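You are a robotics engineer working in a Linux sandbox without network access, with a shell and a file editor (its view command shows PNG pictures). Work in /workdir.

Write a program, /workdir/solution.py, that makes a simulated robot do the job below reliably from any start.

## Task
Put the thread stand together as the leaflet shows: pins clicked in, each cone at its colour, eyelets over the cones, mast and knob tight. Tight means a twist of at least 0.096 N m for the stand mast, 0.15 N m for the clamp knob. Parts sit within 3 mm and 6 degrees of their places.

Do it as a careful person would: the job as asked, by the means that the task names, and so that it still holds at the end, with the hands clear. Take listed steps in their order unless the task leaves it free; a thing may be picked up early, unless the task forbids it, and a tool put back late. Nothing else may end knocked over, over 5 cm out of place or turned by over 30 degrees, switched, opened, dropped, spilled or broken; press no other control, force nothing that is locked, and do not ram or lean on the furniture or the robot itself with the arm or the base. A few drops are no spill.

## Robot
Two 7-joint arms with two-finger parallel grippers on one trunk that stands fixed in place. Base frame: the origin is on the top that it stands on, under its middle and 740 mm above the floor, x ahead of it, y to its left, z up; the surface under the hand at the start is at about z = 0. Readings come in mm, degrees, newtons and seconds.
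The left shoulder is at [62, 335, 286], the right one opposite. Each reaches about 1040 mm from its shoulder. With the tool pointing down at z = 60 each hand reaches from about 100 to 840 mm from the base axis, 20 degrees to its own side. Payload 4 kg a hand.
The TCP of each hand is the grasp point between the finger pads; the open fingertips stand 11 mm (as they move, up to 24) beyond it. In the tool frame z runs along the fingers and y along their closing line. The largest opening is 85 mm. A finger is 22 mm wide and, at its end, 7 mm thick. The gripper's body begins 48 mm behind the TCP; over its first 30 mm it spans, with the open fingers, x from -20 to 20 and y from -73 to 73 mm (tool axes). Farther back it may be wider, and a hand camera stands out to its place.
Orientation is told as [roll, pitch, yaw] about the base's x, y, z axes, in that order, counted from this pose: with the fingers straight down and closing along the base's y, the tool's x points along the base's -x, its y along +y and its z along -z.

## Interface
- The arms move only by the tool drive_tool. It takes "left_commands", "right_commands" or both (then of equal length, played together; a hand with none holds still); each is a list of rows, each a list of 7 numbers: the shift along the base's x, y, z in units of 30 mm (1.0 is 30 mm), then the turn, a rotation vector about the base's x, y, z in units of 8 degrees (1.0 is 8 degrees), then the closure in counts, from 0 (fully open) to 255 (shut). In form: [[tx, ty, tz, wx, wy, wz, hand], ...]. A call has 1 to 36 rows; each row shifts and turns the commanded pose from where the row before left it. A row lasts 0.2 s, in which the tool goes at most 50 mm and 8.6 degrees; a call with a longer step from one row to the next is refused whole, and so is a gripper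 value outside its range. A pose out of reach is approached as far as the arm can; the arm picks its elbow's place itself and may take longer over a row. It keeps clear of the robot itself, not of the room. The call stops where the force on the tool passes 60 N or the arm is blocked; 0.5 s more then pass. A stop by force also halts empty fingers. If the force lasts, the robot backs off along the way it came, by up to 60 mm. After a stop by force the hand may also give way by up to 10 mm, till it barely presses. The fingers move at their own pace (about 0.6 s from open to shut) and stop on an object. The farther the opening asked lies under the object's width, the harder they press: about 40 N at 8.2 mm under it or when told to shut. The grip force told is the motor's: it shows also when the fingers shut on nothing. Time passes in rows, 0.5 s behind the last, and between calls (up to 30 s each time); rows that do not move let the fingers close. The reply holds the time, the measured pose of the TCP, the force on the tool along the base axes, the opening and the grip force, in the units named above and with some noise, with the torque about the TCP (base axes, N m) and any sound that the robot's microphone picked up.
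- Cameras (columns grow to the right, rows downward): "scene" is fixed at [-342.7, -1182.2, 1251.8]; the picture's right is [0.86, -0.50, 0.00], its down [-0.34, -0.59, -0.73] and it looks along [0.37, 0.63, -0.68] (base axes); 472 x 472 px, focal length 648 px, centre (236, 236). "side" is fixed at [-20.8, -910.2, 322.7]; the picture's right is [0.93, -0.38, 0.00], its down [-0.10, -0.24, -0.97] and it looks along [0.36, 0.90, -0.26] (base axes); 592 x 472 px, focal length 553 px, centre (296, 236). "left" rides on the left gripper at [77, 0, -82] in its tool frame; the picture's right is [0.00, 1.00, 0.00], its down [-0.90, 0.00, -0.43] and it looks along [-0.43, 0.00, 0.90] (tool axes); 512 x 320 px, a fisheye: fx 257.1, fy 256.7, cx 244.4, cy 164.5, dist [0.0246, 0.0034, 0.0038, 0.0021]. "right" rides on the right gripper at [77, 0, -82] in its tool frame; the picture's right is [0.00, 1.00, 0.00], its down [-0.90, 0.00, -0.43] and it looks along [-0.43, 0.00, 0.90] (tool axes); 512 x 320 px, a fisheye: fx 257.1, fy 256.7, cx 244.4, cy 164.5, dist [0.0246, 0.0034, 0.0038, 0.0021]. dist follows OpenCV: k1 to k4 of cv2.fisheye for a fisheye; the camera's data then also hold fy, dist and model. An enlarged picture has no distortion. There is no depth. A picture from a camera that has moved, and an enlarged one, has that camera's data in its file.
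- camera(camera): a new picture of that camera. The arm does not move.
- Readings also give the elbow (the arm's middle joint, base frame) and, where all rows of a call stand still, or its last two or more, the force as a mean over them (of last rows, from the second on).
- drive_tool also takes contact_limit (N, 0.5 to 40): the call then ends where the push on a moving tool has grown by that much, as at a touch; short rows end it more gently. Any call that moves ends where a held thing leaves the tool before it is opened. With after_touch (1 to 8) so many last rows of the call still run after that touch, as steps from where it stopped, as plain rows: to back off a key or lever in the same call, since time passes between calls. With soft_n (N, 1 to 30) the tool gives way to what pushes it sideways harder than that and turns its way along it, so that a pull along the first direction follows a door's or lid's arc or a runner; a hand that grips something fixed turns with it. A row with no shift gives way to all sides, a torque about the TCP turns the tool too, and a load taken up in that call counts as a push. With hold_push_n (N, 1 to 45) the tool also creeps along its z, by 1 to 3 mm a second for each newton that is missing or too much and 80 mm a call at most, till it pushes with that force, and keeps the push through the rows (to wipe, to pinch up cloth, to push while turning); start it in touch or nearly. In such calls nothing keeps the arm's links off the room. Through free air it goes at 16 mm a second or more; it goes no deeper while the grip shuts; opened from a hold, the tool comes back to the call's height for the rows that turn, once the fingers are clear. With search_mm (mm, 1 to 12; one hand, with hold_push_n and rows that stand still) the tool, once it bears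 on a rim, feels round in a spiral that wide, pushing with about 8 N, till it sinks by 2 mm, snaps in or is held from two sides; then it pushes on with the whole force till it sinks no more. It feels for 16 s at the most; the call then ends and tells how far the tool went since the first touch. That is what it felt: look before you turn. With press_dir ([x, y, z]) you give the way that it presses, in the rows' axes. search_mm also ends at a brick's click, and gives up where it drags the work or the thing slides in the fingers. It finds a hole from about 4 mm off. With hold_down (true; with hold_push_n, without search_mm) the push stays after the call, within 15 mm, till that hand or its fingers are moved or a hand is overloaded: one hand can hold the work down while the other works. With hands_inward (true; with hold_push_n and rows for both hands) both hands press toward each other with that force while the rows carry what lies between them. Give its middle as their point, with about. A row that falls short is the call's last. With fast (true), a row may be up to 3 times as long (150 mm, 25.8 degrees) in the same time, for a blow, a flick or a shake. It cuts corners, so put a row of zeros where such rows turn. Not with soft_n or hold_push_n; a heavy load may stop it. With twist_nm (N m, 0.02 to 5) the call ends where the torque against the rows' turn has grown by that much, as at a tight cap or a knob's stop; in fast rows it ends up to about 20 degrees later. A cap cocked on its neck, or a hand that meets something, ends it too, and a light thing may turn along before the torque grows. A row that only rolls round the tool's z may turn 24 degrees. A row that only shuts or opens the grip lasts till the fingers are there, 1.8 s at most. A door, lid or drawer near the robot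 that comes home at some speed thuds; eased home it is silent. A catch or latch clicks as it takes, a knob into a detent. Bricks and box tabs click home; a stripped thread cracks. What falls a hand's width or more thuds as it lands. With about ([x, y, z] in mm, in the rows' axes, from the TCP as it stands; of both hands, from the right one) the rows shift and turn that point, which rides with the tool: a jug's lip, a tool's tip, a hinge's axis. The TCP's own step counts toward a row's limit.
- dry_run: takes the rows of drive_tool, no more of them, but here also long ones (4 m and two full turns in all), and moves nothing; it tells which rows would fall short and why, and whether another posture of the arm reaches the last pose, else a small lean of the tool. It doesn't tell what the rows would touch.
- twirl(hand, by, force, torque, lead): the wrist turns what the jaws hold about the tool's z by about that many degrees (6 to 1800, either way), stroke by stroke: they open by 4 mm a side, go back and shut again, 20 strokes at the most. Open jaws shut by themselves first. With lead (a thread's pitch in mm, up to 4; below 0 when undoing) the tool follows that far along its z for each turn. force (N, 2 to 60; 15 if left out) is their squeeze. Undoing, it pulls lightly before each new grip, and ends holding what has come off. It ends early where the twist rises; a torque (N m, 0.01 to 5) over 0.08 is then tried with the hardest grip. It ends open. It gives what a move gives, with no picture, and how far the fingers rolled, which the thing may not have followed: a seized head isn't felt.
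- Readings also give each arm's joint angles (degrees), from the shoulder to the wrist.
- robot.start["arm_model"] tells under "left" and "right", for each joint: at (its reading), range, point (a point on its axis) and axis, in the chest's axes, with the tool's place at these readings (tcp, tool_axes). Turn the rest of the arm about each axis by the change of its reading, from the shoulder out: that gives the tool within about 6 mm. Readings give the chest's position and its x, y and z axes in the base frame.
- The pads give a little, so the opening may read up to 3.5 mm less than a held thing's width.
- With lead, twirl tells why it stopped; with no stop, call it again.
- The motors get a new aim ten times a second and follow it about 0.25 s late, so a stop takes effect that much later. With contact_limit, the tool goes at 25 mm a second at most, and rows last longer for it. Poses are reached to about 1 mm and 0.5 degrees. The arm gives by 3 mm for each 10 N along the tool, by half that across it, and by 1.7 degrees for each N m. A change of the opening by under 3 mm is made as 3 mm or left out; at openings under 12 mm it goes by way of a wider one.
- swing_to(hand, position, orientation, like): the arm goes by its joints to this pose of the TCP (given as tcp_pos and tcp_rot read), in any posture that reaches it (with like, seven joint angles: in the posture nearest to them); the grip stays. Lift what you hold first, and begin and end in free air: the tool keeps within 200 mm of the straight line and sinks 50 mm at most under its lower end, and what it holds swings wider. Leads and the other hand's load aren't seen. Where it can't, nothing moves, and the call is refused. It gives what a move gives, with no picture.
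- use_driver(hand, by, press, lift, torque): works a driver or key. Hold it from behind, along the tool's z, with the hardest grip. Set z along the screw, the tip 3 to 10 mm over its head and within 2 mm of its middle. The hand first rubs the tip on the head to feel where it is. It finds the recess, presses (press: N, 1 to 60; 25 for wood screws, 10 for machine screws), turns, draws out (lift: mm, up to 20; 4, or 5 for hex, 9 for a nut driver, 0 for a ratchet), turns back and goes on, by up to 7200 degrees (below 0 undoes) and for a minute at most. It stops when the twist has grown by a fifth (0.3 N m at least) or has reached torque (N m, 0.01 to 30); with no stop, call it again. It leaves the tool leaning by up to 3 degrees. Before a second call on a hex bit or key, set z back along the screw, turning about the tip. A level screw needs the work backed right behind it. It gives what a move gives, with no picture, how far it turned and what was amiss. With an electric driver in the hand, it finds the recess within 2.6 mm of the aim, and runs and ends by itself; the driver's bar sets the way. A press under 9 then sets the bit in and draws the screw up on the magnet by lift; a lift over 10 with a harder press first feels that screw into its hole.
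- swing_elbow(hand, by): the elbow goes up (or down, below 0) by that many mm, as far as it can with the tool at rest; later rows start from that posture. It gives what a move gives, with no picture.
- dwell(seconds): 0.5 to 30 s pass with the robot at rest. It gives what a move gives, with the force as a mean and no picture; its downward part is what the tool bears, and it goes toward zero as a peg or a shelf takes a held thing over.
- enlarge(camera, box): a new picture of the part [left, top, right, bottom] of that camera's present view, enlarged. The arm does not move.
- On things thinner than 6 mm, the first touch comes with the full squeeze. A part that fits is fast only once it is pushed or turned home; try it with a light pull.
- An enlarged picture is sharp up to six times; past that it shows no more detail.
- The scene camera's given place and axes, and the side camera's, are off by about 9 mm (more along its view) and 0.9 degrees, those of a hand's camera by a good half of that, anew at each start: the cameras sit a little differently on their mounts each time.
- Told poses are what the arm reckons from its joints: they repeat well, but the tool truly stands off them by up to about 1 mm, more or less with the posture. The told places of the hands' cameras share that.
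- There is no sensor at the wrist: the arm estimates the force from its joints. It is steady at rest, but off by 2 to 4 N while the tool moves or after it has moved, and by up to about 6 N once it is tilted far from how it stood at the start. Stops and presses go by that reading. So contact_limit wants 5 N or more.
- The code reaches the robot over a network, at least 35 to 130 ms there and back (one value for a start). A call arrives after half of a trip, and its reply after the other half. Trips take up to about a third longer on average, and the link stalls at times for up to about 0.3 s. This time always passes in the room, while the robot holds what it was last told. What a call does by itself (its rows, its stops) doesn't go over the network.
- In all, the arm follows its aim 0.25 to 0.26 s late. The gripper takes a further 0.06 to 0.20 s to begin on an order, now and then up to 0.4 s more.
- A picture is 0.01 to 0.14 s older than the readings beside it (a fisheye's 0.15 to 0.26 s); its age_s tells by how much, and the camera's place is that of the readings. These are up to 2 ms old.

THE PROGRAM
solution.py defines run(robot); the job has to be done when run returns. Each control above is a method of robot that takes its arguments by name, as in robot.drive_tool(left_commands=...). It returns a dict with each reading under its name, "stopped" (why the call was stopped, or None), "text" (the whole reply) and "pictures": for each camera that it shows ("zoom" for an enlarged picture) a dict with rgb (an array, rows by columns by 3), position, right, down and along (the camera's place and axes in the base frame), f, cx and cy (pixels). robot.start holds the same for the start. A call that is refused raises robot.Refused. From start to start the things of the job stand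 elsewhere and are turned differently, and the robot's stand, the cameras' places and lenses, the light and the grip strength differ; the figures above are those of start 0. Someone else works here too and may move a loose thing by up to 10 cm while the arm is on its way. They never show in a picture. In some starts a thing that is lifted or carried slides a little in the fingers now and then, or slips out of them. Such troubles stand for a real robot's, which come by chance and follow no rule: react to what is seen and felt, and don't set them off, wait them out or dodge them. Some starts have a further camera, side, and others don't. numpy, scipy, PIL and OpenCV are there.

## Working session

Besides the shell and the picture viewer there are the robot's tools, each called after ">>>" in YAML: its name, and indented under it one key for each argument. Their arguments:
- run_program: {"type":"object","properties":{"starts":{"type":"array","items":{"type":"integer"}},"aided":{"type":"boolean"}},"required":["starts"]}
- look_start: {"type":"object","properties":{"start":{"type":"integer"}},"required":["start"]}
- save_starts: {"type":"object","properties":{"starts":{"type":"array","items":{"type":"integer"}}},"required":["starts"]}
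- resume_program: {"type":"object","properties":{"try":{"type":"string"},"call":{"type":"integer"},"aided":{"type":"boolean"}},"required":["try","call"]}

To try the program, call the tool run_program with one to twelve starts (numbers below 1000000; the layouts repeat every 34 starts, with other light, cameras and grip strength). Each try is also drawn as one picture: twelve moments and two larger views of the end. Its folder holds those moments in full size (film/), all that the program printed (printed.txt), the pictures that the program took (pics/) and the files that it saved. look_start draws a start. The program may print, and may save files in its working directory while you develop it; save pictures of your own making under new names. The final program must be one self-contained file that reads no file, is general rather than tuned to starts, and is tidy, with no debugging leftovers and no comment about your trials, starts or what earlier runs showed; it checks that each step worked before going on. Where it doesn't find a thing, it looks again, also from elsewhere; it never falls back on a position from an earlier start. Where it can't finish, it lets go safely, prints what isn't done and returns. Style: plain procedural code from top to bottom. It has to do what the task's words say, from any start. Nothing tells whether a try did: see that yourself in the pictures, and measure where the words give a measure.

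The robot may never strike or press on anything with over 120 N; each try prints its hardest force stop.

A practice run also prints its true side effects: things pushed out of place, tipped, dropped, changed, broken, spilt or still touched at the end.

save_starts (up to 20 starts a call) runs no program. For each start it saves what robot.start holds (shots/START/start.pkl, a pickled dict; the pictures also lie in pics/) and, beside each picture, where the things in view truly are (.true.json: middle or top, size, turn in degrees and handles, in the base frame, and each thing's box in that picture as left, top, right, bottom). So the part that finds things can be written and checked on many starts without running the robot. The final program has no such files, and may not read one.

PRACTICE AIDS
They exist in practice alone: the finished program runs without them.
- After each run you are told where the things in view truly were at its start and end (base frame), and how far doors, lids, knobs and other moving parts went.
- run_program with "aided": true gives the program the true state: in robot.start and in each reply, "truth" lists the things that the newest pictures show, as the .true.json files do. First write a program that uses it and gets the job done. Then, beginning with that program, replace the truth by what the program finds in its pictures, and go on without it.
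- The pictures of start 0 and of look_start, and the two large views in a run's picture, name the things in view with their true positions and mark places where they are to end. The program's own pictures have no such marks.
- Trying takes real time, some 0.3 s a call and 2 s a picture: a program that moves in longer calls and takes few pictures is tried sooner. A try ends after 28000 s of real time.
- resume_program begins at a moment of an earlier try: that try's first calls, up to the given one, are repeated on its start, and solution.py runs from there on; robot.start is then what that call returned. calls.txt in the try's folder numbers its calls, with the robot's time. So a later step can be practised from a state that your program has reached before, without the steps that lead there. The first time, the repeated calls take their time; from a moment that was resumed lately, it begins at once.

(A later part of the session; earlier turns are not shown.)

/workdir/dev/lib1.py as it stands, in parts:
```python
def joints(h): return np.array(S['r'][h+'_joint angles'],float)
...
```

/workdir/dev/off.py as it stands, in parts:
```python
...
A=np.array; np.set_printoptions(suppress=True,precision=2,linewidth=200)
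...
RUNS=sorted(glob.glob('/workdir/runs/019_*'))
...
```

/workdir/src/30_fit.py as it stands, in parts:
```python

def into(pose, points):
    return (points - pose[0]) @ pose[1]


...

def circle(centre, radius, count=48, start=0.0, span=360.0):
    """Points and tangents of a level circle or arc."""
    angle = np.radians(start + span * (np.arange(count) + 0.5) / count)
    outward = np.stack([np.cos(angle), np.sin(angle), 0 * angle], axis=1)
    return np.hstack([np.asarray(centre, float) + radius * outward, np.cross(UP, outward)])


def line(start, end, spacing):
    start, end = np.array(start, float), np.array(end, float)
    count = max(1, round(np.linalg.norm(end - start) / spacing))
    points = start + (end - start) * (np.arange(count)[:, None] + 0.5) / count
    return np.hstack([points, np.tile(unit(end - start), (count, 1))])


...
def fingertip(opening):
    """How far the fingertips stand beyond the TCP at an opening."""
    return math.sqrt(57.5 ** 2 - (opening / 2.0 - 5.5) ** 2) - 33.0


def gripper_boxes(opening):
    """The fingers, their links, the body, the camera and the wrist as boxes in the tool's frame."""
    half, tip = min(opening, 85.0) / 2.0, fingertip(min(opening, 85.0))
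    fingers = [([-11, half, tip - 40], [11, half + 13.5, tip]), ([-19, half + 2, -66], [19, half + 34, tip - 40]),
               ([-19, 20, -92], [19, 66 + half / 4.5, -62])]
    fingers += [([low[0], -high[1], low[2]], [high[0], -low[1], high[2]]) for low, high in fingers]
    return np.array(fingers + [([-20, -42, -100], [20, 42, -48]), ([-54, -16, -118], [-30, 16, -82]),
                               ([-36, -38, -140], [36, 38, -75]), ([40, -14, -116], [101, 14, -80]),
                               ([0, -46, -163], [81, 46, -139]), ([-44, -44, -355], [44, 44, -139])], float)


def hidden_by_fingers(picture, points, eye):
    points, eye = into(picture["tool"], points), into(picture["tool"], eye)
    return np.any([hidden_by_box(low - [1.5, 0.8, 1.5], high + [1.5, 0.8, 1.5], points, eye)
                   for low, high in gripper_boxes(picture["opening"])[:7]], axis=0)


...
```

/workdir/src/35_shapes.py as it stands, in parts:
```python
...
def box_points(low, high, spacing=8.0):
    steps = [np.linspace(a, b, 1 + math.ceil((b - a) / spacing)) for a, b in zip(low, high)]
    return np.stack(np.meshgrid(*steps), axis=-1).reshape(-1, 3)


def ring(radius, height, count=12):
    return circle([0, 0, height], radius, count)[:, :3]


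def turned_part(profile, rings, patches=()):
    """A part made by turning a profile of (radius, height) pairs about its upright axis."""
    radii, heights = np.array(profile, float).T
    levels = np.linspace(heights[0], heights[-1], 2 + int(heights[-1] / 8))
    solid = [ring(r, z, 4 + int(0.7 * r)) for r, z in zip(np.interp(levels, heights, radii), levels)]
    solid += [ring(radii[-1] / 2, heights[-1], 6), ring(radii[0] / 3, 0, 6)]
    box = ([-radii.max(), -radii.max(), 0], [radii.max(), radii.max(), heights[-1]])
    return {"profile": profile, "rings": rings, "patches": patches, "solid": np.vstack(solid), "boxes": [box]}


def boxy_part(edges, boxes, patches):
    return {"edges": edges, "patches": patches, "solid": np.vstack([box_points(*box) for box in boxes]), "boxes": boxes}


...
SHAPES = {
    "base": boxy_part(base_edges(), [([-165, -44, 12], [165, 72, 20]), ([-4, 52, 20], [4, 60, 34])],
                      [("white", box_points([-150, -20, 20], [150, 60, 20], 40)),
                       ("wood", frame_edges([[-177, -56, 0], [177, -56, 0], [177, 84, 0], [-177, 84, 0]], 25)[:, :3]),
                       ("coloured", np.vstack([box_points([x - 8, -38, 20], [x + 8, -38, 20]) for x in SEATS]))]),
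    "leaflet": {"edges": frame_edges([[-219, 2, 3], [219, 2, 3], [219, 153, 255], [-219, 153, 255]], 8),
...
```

```bash
cd /workdir && cat > src/10_motion.py <<'E'


class Mishap(Exception):
    """A step did not go as planned."""


def unit(v):
    return v / np.linalg.norm(v, axis=-1, keepdims=True)


def wrap(angle):
    return (angle + 180.0) % 360.0 - 180.0


def heading(v):
    return math.degrees(math.atan2(v[1], v[0]))


def turn(vector):
    """Rotation matrix of a rotation vector given in degrees."""
    return cv2.Rodrigues(np.radians(np.asarray(vector, float)))[0]


def upright(x, y, z=0.0, yaw=0.0):
    """A pose: a place and the axes there."""
    return np.array([x, y, z], float), turn([0, 0, yaw])


def into(pose, points):
    return (points - pose[0]) @ pose[1]


def out_of(pose, points):
    return points @ pose[1].T + pose[0]


def joined(outer, inner):
    return out_of(outer, inner[0]), outer[1] @ inner[1]


def relative(outer, pose):
    return into(outer, pose[0]), outer[1].T @ pose[1]


def shifted(pose, shift):
    return pose[0] + shift, pose[1]


def tool_axes(yaw, pitch=0.0, roll=0.0):
    return turn([0, 0, yaw]) @ turn([0, pitch, 0]) @ turn([roll, 0, 0]) @ DOWN


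def tool_angles(axes):
    """Yaw, pitch and roll of the tool's axes."""
    axes = axes @ DOWN
    return heading(axes[:, 0]), -math.degrees(math.asin(np.clip(axes[2, 0], -1, 1))), heading(axes[2, :0:-1])


def call(job, control, **arguments):
    try:
        reply = getattr(job["robot"], control)(**arguments)
    except job["robot"].Refused as refusal:
        raise Mishap(f"{control} was refused: {refusal}") from refusal
    if "left_tcp_pos" in reply:
        job["now"] = reply
    return reply


def tool_pose(job, hand):
    roll, pitch, yaw = job["now"][hand + "_tcp_rot"]
    return np.array(job["now"][hand + "_tcp_pos"], float), tool_axes(yaw, pitch, roll)


def aimed_pose(job, hand):
    """Where the next rows start from: the last pose asked for, unless the tool has left it."""
    place, axes = tool_pose(job, hand)
    aim = job["aim"][hand]
    if aim is None or np.linalg.norm(aim[0] - place) > 1.5 or np.linalg.norm(aim[1] - axes) > 0.02:
        return place, axes
    return aim


def drive(job, hand, poses, still=0, step=40.0, **options):
    """Lead the tool through the poses in straight pieces, then stand for some rows."""
    place, axes = aimed_pose(job, hand)
    rows = []
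    for next_place, next_axes in poses:
        shift = next_place - place
        twist = Rotation.from_matrix(next_axes @ axes.T).as_rotvec(degrees=True)
        count = max(1, math.ceil(max(np.linalg.norm(shift) / step, np.linalg.norm(twist) / 8.0)))
        rows += [[*(shift / 30.0 / count).tolist(), *(twist / 8.0 / count).tolist(), job["closure"][hand]]] * count
        place, axes = next_place, next_axes
    rows += [[0.0] * 6 + [job["closure"][hand]]] * still
    for first in range(0, len(rows), 36):
        reply = call(job, "drive_tool", **{hand + "_commands": rows[first:first + 36]}, **options)
        if reply["stopped"]:
            break
    job["aim"][hand] = None if reply["stopped"] or "hold_push_n" in options else (place, axes)
    return reply


def closure_for(opening):
    return float(np.interp(opening, [0.0, 7.9, 18.0, 25.2, 85.2], [255.0, 230.0, 200.0, 180.0, 0.0]))


def set_opening(job, hand, opening):
    job["closure"][hand] = closure_for(opening)
    return drive(job, hand, [], still=4)
E
python3 - <<'E'
p='/workdir/src/30_fit.py'; s=open(p).read()
a=s.index('def into('); b=s.index('def circle(')
s=s[:a]+s[b:]
a=s.index('def gripper_boxes('); b=s.index('def hidden_by_fingers(')
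s=s[:a]+'''def gripper_boxes(opening):
    """The fingers, their links and the body as boxes in the tool's frame."""
    half, tip = min(opening, 85.0) / 2.0, fingertip(min(opening, 85.0))
    fingers = [([-11, half, tip - 40], [11, half + 13.5, tip]), ([-19, half + 2, -66], [19, half + 34, tip - 40]),
               ([-19, 20, -92], [19, 66 + half / 4.5, -62])]
    fingers = [box for low, high in fingers for box in ((low, high), ([low[0], -high[1], low[2]], [high[0], -low[1], high[2]]))]
    return np.array(fingers + [([-20, -42, -100], [20, 42, -48])], float)


'''+s[b:]
s=s.replace('gripper_boxes(picture["opening"])[:7]','gripper_boxes(picture["opening"])')
open(p,'w').write(s)
p='/workdir/src/45_table.py'; s=open(p).read()
s=s.replace('gripper_boxes(picture["opening"])[:7]','gripper_boxes(picture["opening"])')
open(p,'w').write(s)
p='/workdir/src/35_shapes.py'; s=open(p).read()
s=s.replace('''    box = ([-radii.max(), -radii.max(), 0], [radii.max(), radii.max(), heights[-1]])
    return {"profile": profile, "rings": rings, "patches": patches, "solid": np.vstack(solid), "boxes": [box]}''','''    return {"profile": profile, "rings": rings, "patches": patches, "solid": np.vstack(solid),
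            "blocks": np.array([[0, 0, 0, 0, 0, heights[-1], radii.max()]])}''')
s=s.replace('''    return {"edges": edges, "patches": patches, "solid": np.vstack([box_points(*box) for box in boxes]), "boxes": boxes}''','''    return {"edges": edges, "patches": patches, "solid": np.vstack([box_points(*box) for box in boxes]),
            "blocks": np.array([[*low, *high, 0.0] for low, high in boxes])}''')
open(p,'w').write(s)
E
cat > src/50_space.py <<'E'


def pose_of(job, thing):
    """A thing's pose in the base frame. It is kept relative to what bears it: the table, the stand or a hand."""
    if thing["on"] in HANDS:
        return joined(tool_pose(job, thing["on"]), thing["pose"])
    if thing["on"] == "stand":
        return joined(job["base"]["pose"], thing["pose"])
    return thing["pose"]


def held_by(job, hand):
    return next((thing for thing in job["things"] if thing["on"] == hand), None)


def other(hand):
    return HANDS[hand == "left"]


def tube(start, end, radius):
    """Points on the skin of a rod."""
    axis = line(start, end, 20.0)
    across = np.linalg.svd(axis[:1, 3:])[2][1:]
    return (axis[:, None, :3] + ring(radius, 0, 4 + int(radius / 4))[:, :2] @ across).reshape(-1, 3)


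def trunk_points(job):
    """The robot's own post and the columns of its arms."""
    parts = [tube([0, 0, 0], [0, 0, 75], 52), box_points([-105, -35, 75], [85, 35, 110], 12), tube([15, 0, 110], [-215, 0, 900], 26)]
    return np.vstack(parts + [tube(shoulder * [1, 1, 0], shoulder + 50 * UP, 48) for shoulder in job["shoulder"].values()])


def arm_points(job, hand, pose, elbow):
    wrist = pose[0] - WRIST * pose[1][:, 2]
    corners = np.vstack([box_points(block[:3], block[3:6], 25) for block in hand_blocks(85.0)])
    return np.vstack([out_of(pose, corners), tube(pose[0] - 75 * pose[1][:, 2], wrist, 44),
                      tube(wrist, elbow, 46), tube(elbow, job["shoulder"][hand], 48)])


def obstacles(job, without=(), arm=None):
    """Points of all that stands about, but for some things, and with an arm where it is now."""
    parts = [out_of(pose_of(job, thing), SHAPES[thing["kind"]]["solid"]) for thing in job["things"]
             if thing["on"] in ("table", "rack", "stand") and not any(thing is left_out for left_out in without)]
    if arm:
        parts.append(arm_points(job, arm, tool_pose(job, arm), np.array(job["now"][arm + "_elbow"])))
    return np.vstack(parts + [trunk_points(job)])


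def hand_blocks(opening):
    """The hand in the tool's frame, one block a row: low corner, high corner and a radius added round the z axis."""
    behind = [[-54, -16, -118, -30, 16, -82, 0], [0, 0, -140, 0, 0, -75, 38], [40, -14, -116, 101, 14, -80, 0],
              [0, -46, -163, 81, 46, -139, 0], [0, 0, -355, 0, 0, -139, 45]]
    return np.vstack([np.pad(gripper_boxes(opening).reshape(-1, 6), [(0, 0), (0, 1)]), behind])


def gap_to_blocks(blocks, points):
    """The least distance from the points to the blocks, up to 60 mm."""
    low, high = (blocks[:, :3] - blocks[:, 6:]).min(axis=0), (blocks[:, 3:6] + blocks[:, 6:]).max(axis=0)
    points = points[((points > low - 60.0) & (points < high + 60.0)).all(axis=1)][:, None]
    beyond = np.maximum(np.maximum(blocks[:, :3] - points, points - blocks[:, 3:6]), 0.0)
    aside = np.maximum(np.hypot(beyond[..., 0], beyond[..., 1]) - blocks[:, 6], 0.0)
    return float(np.hypot(aside, beyond[..., 2]).min(initial=60.0))


def clearance(job, pose, opening, points, load=None, floor=0.0):
    """How far the hand and its load keep from the points, the walls and (but for the fingertips) the floor under them."""
    blocks = hand_blocks(opening)
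    gap = gap_to_blocks(blocks, into(pose, points))
    if load:
        gap = min(gap, gap_to_blocks(SHAPES[load["kind"]]["blocks"], into(joined(pose, load["pose"]), points)))
    for normal, level in [(-UP, -floor), *job["walls"]]:
        way = normal @ pose[1]
        far = np.maximum(blocks[2:, :3] * way, blocks[2:, 3:6] * way).sum(axis=1) + blocks[2:, 6] * math.hypot(*way[:2])
        gap = min(gap, level - normal @ pose[0] - far.max())
    return gap


def posture(job, hand, pose):
    """The arm with its elbow on top: the joint angles, the wrist's distance from the shoulder and the elbow's place.

    None where the pose is out of reach or near a joint's end."""
    shoulder = job["shoulder"][hand]
    span = pose[0] - WRIST * pose[1][:, 2] - shoulder
    reach, radius, bearing = np.linalg.norm(span), math.hypot(*span[:2]), heading(span)
    if not 252.0 < reach < 715.0 or radius < 150.0:
        return None
    lift = math.degrees(math.acos((UPPER_ARM ** 2 + reach ** 2 - FOREARM ** 2) / (2 * UPPER_ARM * reach)))
    fold = 180.0 - math.degrees(math.acos((UPPER_ARM ** 2 + FOREARM ** 2 - reach ** 2) / (2 * UPPER_ARM * FOREARM)))
    lean = heading([span[2], radius]) - lift
    hand_axes = (turn([0, 0, bearing]) @ turn([0, lean + fold, 0])).T @ pose[1]
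    swivel = (heading(hand_axes[:, 2] + [1e-3, 0, 0]) + 90.0) % 180.0 - 90.0
    hand_axes = turn([0, 0, -swivel]) @ hand_axes
    bend = heading(hand_axes[[2, 0], 2])
    roll = wrap(heading((turn([0, -bend, 0]) @ hand_axes)[:, 0]) + 180.0)
    if abs(bend) > 110.0 or abs(roll) > 145.0 or abs(bearing) > 150.0:
        return None
    elbow = shoulder + UPPER_ARM * (turn([0, 0, bearing]) @ turn([0, lean, 0]))[:, 2]
    return [-bearing, lean, 0.0, fold, -swivel, bend, roll], reach, elbow


def polar(job, hand, pose):
    """A tool pose as the arm's column sees it: the wrist's bearing, radius and height, then twist, pitch and roll."""
    wrist = pose[0] - WRIST * pose[1][:, 2]
    away = wrist - job["shoulder"][hand]
    yaw, pitch, roll = tool_angles(pose[1])
    return np.array([heading(away), math.hypot(*away[:2]), wrist[2], wrap(yaw - heading(away) - 180.0), pitch, roll])


def from_polar(job, hand, bearing, radius, height, twist=0.0, pitch=0.0, roll=0.0):
    axes = tool_axes(bearing + 180.0 + twist, pitch, roll)
    x, y = job["shoulder"][hand][:2] + radius * turn([0, 0, bearing])[:2, 0]
    return np.array([x, y, height]) + WRIST * axes[:, 2], axes


def arcs(job, hand, stops):
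    """Poses a row apart through some polar stops: round the arm's column and never through the wrist's end stop."""
    poses = []
    for a, b in zip(stops, stops[1:]):
        span = np.abs(b - a)
        shift = np.linalg.norm([span[0] * (max(a[1], b[1]) + 100.0) / 57.3, span[1], span[2]]) + 2.0 * span[4]
        count = math.ceil(max(shift / 38.0, (abs(b[0] + b[3] - a[0] - a[3]) + span[4] + span[5]) / 7.8) - 1e-3)
        poses += [from_polar(job, hand, *(a + (b - a) * k / count)) for k in range(1, count + 1)]
    return poses


def route(job, hand, goal):
    """The lowest way to the goal that keeps clear of everything."""
    start, load = aimed_pose(job, hand), held_by(job, hand)
    points, opening = obstacles(job, arm=other(hand)), job["now"][hand + "_opening"]
    a, b = polar(job, hand, start), polar(job, hand, goal)
    wanted = min(32.0, *(clearance(job, pose, opening, points, load) for pose in (start, goal))) - 2.0
    best = (min(wanted, 6.0) - 0.1, None)
    for height in [None, *np.arange(max(a[2], b[2]), 900.0, 45.0)]:
        for radius in [None] if height is None else [None, 330.0, 470.0]:
            stops = [a, b]
            if height is not None:
                widest = math.sqrt(max(700.0 ** 2 - (height - job["shoulder"][hand][2]) ** 2, 0.0))
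                tops = [np.r_[stop[0], min(stop[1], widest), height, stop[3:]] for stop in (a, b)]
                middles = [np.r_[top[0], min(radius, widest), top[2:]] for top in tops] if radius else []
                stops = [a, tops[0], *middles, tops[1], b]
            poses, gap = arcs(job, hand, stops) or [goal], 60.0
            for pose in poses:
                reach = np.linalg.norm(pose[0] - WRIST * pose[1][:, 2] - job["shoulder"][hand])
                gap = min(gap, clearance(job, pose, opening, points, load) if 248.0 < reach < 720.0 else -1.0)
                if gap <= best[0]:
                    break
            if gap >= wanted:
                return poses
            best = max(best, (gap, poses), key=lambda entry: entry[0])
    if best[1] is None:
        raise Mishap(f"the {hand} hand has no clear way")
    return best[1]


def strain(job, hand, poses, opening, points, floor=0.0, limit=np.inf):
    """A cost for working at these poses: low where the arm is at ease and the hand has room, endless where it cannot."""
    postures = [posture(job, hand, pose) for pose in poses]
    if None in postures:
        return np.inf
    cost = max((joints[6] / 45.0) ** 2 + (joints[4] / 20.0) ** 2 + ((reach - 470.0) / 130.0) ** 4 for joints, reach, _ in postures)
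    gap = 25.0
    for pose in poses:
        if cost + (25.0 - gap) ** 2 / 6.0 >= limit or gap < 3.0:
            break
        gap = min(gap, clearance(job, pose, opening, points, floor=floor))
    return cost + (25.0 - gap) ** 2 / 6.0 if gap >= 3.0 else np.inf


def easiest(job, hand, options, opening, points, floor=0.0):
    """Of some lists of poses, the one with the least strain, and that strain."""
    best = (None, np.inf)
    for poses in sorted(options, key=lambda poses: abs(polar(job, hand, poses[0])[3])):
        cost = strain(job, hand, poses, opening, points, floor, best[1])
        best = (poses, cost) if cost < best[1] else best
    return best
E
cat > src/00_head.py <<'E'
import math

import cv2
import numpy as np
from scipy.optimize import least_squares
from scipy.spatial.transform import Rotation

HANDS = ("left", "right")
DOWN = np.diag([-1.0, 1.0, -1.0])
UP = np.array([0.0, 0.0, 1.0])
UPPER_ARM, FOREARM, WRIST = 421.0, 314.0, 309.5
E
cat > dev/t6.py <<'E'
exec(open('/workdir/dev/off.py').read())
G,job=load(RUNS[0]); job['walls']=[]
for h,p,a in (('left',[600.5,330,430],(-179.8,19.8)),('left',[259.4,69.3,281.5],(36.5,0)),('left',[247.1,-49.5,195.7],(116.1,-22.1)),('left',[258,69,169],(-163.7,0)),('left',[400,300,100],(250,20))):
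    pose=(A(p,float),tool_axes(*a)); r=posture(job,h,pose); print(np.round(r[0]),r[1:],polar(job,h,pose),from_polar(job,h,*polar(job,h,pose))[0],tool_angles(tool_axes(30,20,10)))
# check against the arm model
st=pickle.load(open('/workdir/shots/0/start.pkl','rb')); M=st['arm_model']['left']
def fk(q):
    R=np.eye(3); t=np.zeros(3)
    for k in range(7):
        Rk=turn(A(M['axis'][k])*(q[k]-M['at'][k])); pk=A(M['point'][k]); t=R@(pk-Rk@pk)+t; R=R@Rk
    return R@A(M['tcp'])+t+st['chest position'],R@A(M['tool_axes']).T
p,R=fk(r[0]); print(p,tool_angles(R))
E
python3 dev/t6.py
```

```text
[ 0. 17.  0. 67. -0. 76. -0.] (np.float64(616.0059337658774), array([183.4 , 329.82, 688.21])) [ -0.03 435.66 721.2    0.23  19.8    0.  ] [600.5 330.  430. ] (29.999999999999996, 20.0, 10.0)
[ 53.   5.   0. 106.  -0.  69.  91.] (np.float64(448.1972891484284), array([ 81.65, 301.6 , 705.19])) [-52.58 328.14 591.   -90.92  -0.     0.  ] [259.4  69.3 281.5] (29.999999999999996, 20.0, 10.0)
[64. 38.  0. 78. -0. 86.  0.] (np.float64(574.2292198867012), array([173.47,  99.48, 619.28])) [-63.78 539.47 482.46  -0.12 -22.1    0.  ] [247.1 -49.5 195.7] (29.999999999999996, 20.0, 10.0)
[ 53.  14.   0. 120.  -0.  46. -69.] (np.float64(380.05874545917237), array([120.34, 250.39, 694.7 ])) [-52.8  327.53 478.5   69.1   -0.     0.  ] [258.  69. 169.] (29.999999999999996, 20.0, 10.0)
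[  23.   25.    0.  126.  -36.   35. -124.] (np.float64(346.5283915452599), array([225.33, 259.49, 666.42])) [-23.07 330.19 390.83  93.07  20.     0.  ] [400. 300. 100.] (29.999999999999996, 20.0, 10.0)
[317.03 104.49  99.47] (-46.78261932927476, -7.285369006072599, -18.642579035408883)
```

```bash
cd /workdir && sed -i 's/return \[-bearing, lean, 0.0, fold, -swivel, bend, roll\]/return [-bearing, lean, 0.0, fold, swivel, bend, roll]/' src/50_space.py && python3 dev/t6.py | tail -2
```

```text
[  23.   25.    0.  126.   36.   35. -124.] (np.float64(346.5283915452599), array([225.33, 259.49, 666.42])) [-23.07 330.19 390.83  93.07  20.     0.  ] [400. 300. 100.] (29.999999999999996, 20.0, 10.0)
[399.38 298.72  99.32] (-109.99066796637392, 19.973700066757832, -0.020152630571786328)
```

```bash
cd /workdir && for r in 013 014 016 017 018; do echo == $r; grep -h -E "^(twirl|down|search|in |fork)" runs/${r}_start2/log.txt | cut -c1-420 | head -7; done; ls runs/018_start2 runs/018_start2/film
```

```text
== 013
in tool [-3.49  0.16 54.61]
down t 151.8 [321.0, -38.2, 190.7] [0.1, 0.1, 90.0] F [-0.9, -0.3, 0.4] Mz -0.07 op 0.0 21.0 q [19, 38, -58, 94, 34, 67, 4] 
down2 t 155.3 [320.6, -39.7, 128.5] [0.0, 0.1, 90.0] F [-0.9, -0.3, 1.2] Mz -0.11 op 0.0 21.2 q [22, 42, -53, 99, 39, 58, 0] ["stopped in row 15 (left hand): the force on the tool changed by as much as was asked; the commanded pose now lies on the row's line, as far along as the tool got"]
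down t 181.8 [321.5, -37.4, 126.2] [0.1, -0.2, 90.0] F [-0.7, -0.1, -0.5] Mz -0.19 op 42.8 26.6 q [22, 42, -52, 99, 39, 58, 0] ["stopped in row 23 (left hand): the force on the tool changed by as much as was asked; the commanded pose now lies on the row's line, as far along as the tool got"]
down t 208.0 [376.7, 80.6, 207.5] [-0.1, 0.1, -129.8] F [-0.5, 1.7, 1.7] Mz 0.01 op 16.0 26.3 q [41, 34, -17, 79, 10, 67, -10] ["stopped in row 12 (right hand): the force on the tool changed by as much as was asked; the commanded pose now lies on the row's line, as far along as the tool got"]
== 014
twirl t 270.4 [376.9, 80.0, 205.5] [0.2, -0.4, 49.9] F [-2.1, 1.1, -0.1] Mz -0.13 op 24.8 0.0 q [73, 35, 37, 81, -22, 69, -164] ['fingers rolled: 900.0', 'strokes: 6']
twirl t 322.8 [377.4, 80.5, 204.1] [-0.2, -1.0, 105.6] F [0.1, 0.5, -0.3] Mz 0.14 op 24.8 0.1 q [68, 34, 28, 81, -17, 67, -112] ['fingers rolled: 522.0', 'strokes: 5', 'stopped: the twist at the wrist rose to the torque asked for']
== 016
down t 395.1 [353.8, 80.2, 246.8] [0.0, 0.0, -180.0] F [0.1, -0.9, 0.2] Mz -0.18 op 14.0 26.9 q [5, 20, -47, 100, 16, 66, -56] ["stopped in row 15 (left hand): the force on the tool changed by as much as was asked; the commanded pose now lies on the row's line, as far along as the tool got"]
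down t 423.1 [379.0, 81.3, 269.6] [-0.1, 0.3, -129.9] F [-1.0, 2.2, 0.4] Mz -0.04 op 25.6 26.7 q [54, 30, 3, 72, -1, 76, 0] ["stopped in row 7 (right hand): the force on the tool changed by as much as was asked; the commanded pose now lies on the row's line, as far along as the tool got"]
== 017
search t 427.1 [377.7, 80.9, 263.2] [0.0, -0.1, -129.9] F [-1.5, 1.3, 0.9] Mz 0.06 op 25.6 26.9 q [54, 30, 3, 73, -1, 76, 0] ['the right tool went since the first touch: [-1.5, 0.0, -6.1]', 'stopped in row 4 (right hand): it sank and bears again, or is held from two sides; the commanded pose is now the measured one']
down t 428.6 [377.8, 80.9, 263.2] [0.0, -0.1, -129.9] F [-1.8, 1.1, 1.0] Mz 0.06 op 25.6 27.3 q [54, 30, 3, 73, -1, 76, 0] ["stopped in row 4 (right hand): the force on the tool changed by as much as was asked; the commanded pose now lies on the row's line, as far along as the tool got"]
twirl t 462.4 [377.2, 81.2, 262.2] [0.2, -0.5, 140.2] F [-0.7, 1.0, 0.1] Mz 0.14 op 38.7 0.0 q [59, 30, 12, 73, -7, 76, -86] ['fingers rolled: 450.0', 'strokes: 4']
twirl t 497.4 [377.1, 80.5, 260.6] [0.3, 0.2, 49.7] F [-0.8, 1.3, -0.5] Mz -0.19 op 38.7 0.2 q [68, 32, 29, 74, -15, 77, -170] ['fingers rolled: 450.0', 'strokes: 4']
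twirl t 541.2 [377.7, 80.6, 259.7] [0.0, -0.8, 139.7] F [-0.9, 1.0, -0.5] Mz 0.18 op 38.7 0.0 q [58, 30, 12, 74, -7, 75, -86] ['fingers rolled: 450.0', 'strokes: 4']
twirl t 575.5 [377.7, 80.8, 258.4] [0.7, -0.2, 49.9] F [-1.0, 2.2, 1.1] Mz 0.13 op 38.7 0.0 q [68, 32, 28, 74, -16, 76, -169] ['fingers rolled: 450.0', 'strokes: 4']
twirl t 615.5 [377.7, 80.0, 257.3] [0.1, -1.1, 99.7] F [-1.7, 1.3, 0.5] Mz 0.18 op 38.7 0.0 q [63, 30, 21, 75, -11, 75, -122] ['fingers rolled: 332.0', 'strokes: 4', 'stopped: the twist at the wrist rose to the torque asked for']
== 018
search t 427.1 [377.4, 81.3, 263.4] [-0.1, 0.1, -129.9] F [-1.7, 1.3, 0.8] Mz -0.02 op 25.6 26.8 q [54, 30, 3, 73, -1, 76, 0] ['the right tool went since the first touch: [-1.6, 0.0, -6.1]', 'stopped in row 4 (right hand): it sank and bears again, or is held from two sides; the commanded pose is now the measured one']
in t 436.7 [333.8, 183.5, 227.5] [-0.2, -50.1, -89.9] F [-2.3, -2.3, -1.2] Mz 0.28 op 34.1 0.1 q [-35, 17, -20, 130, -49, 61, -39] 
fork t 438.2 [334.2, 183.7, 227.6] [-0.1, -50.1, -89.6] F [-2.7, -2.4, -2.1] Mz 0.3 op 12.3 0.9 q [-35, 17, -20, 130, -49, 60, -39] ['stopped in row 3 (left hand): the held thing left the tool; the commanded pose is now the measured one']
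twirl t 500.9 [377.0, 80.8, 260.1] [-0.3, -0.8, 40.3] F [-1.5, 1.3, 1.0] Mz 0.1 op 38.7 0.1 q [75, 33, 40, 75, -20, 77, -175] ['fingers rolled: 910.0', 'strokes: 6']
fork t 500.9 [334.2, 183.7, 227.6] [-0.1, -50.1, -89.6] F [-2.9, -2.4, -0.9] Mz 0.25 op 12.3 1.8 q [-35, 17, -20, 130, -49, 60, -39] ['fingers rolled: 910.0', 'strokes: 6']
twirl t 560.2 [376.4, 80.8, 257.9] [-0.7, -0.6, 39.9] F [-0.9, 1.1, 0.8] Mz -0.02 op 38.7 0.1 q [75, 33, 41, 75, -21, 77, -175] ['fingers rolled: 720.0', 'strokes: 5']
fork t 560.2 [334.2, 183.7, 227.6] [-0.1, -50.1, -89.7] F [-2.9, -2.6, -0.9] Mz 0.22 op 12.3 0.6 q [-35, 17, -20, 130, -49, 60, -39] ['fingers rolled: 720.0', 'strokes: 5']
runs/018_start2:
calls.txt
film
film.png
log.txt
o001_base.jpg
o002_bar.jpg
o003_base.jpg
pics
printed.txt
solution.py

runs/018_start2/film:
00_423s.png
01_438s.png
02_438s.png
03_501s.png
04_501s.png
05_560s.png
06_560s.png
07_560s.png
08_599s.png
09_599s.png
10_599s.png
11_610s.png
```

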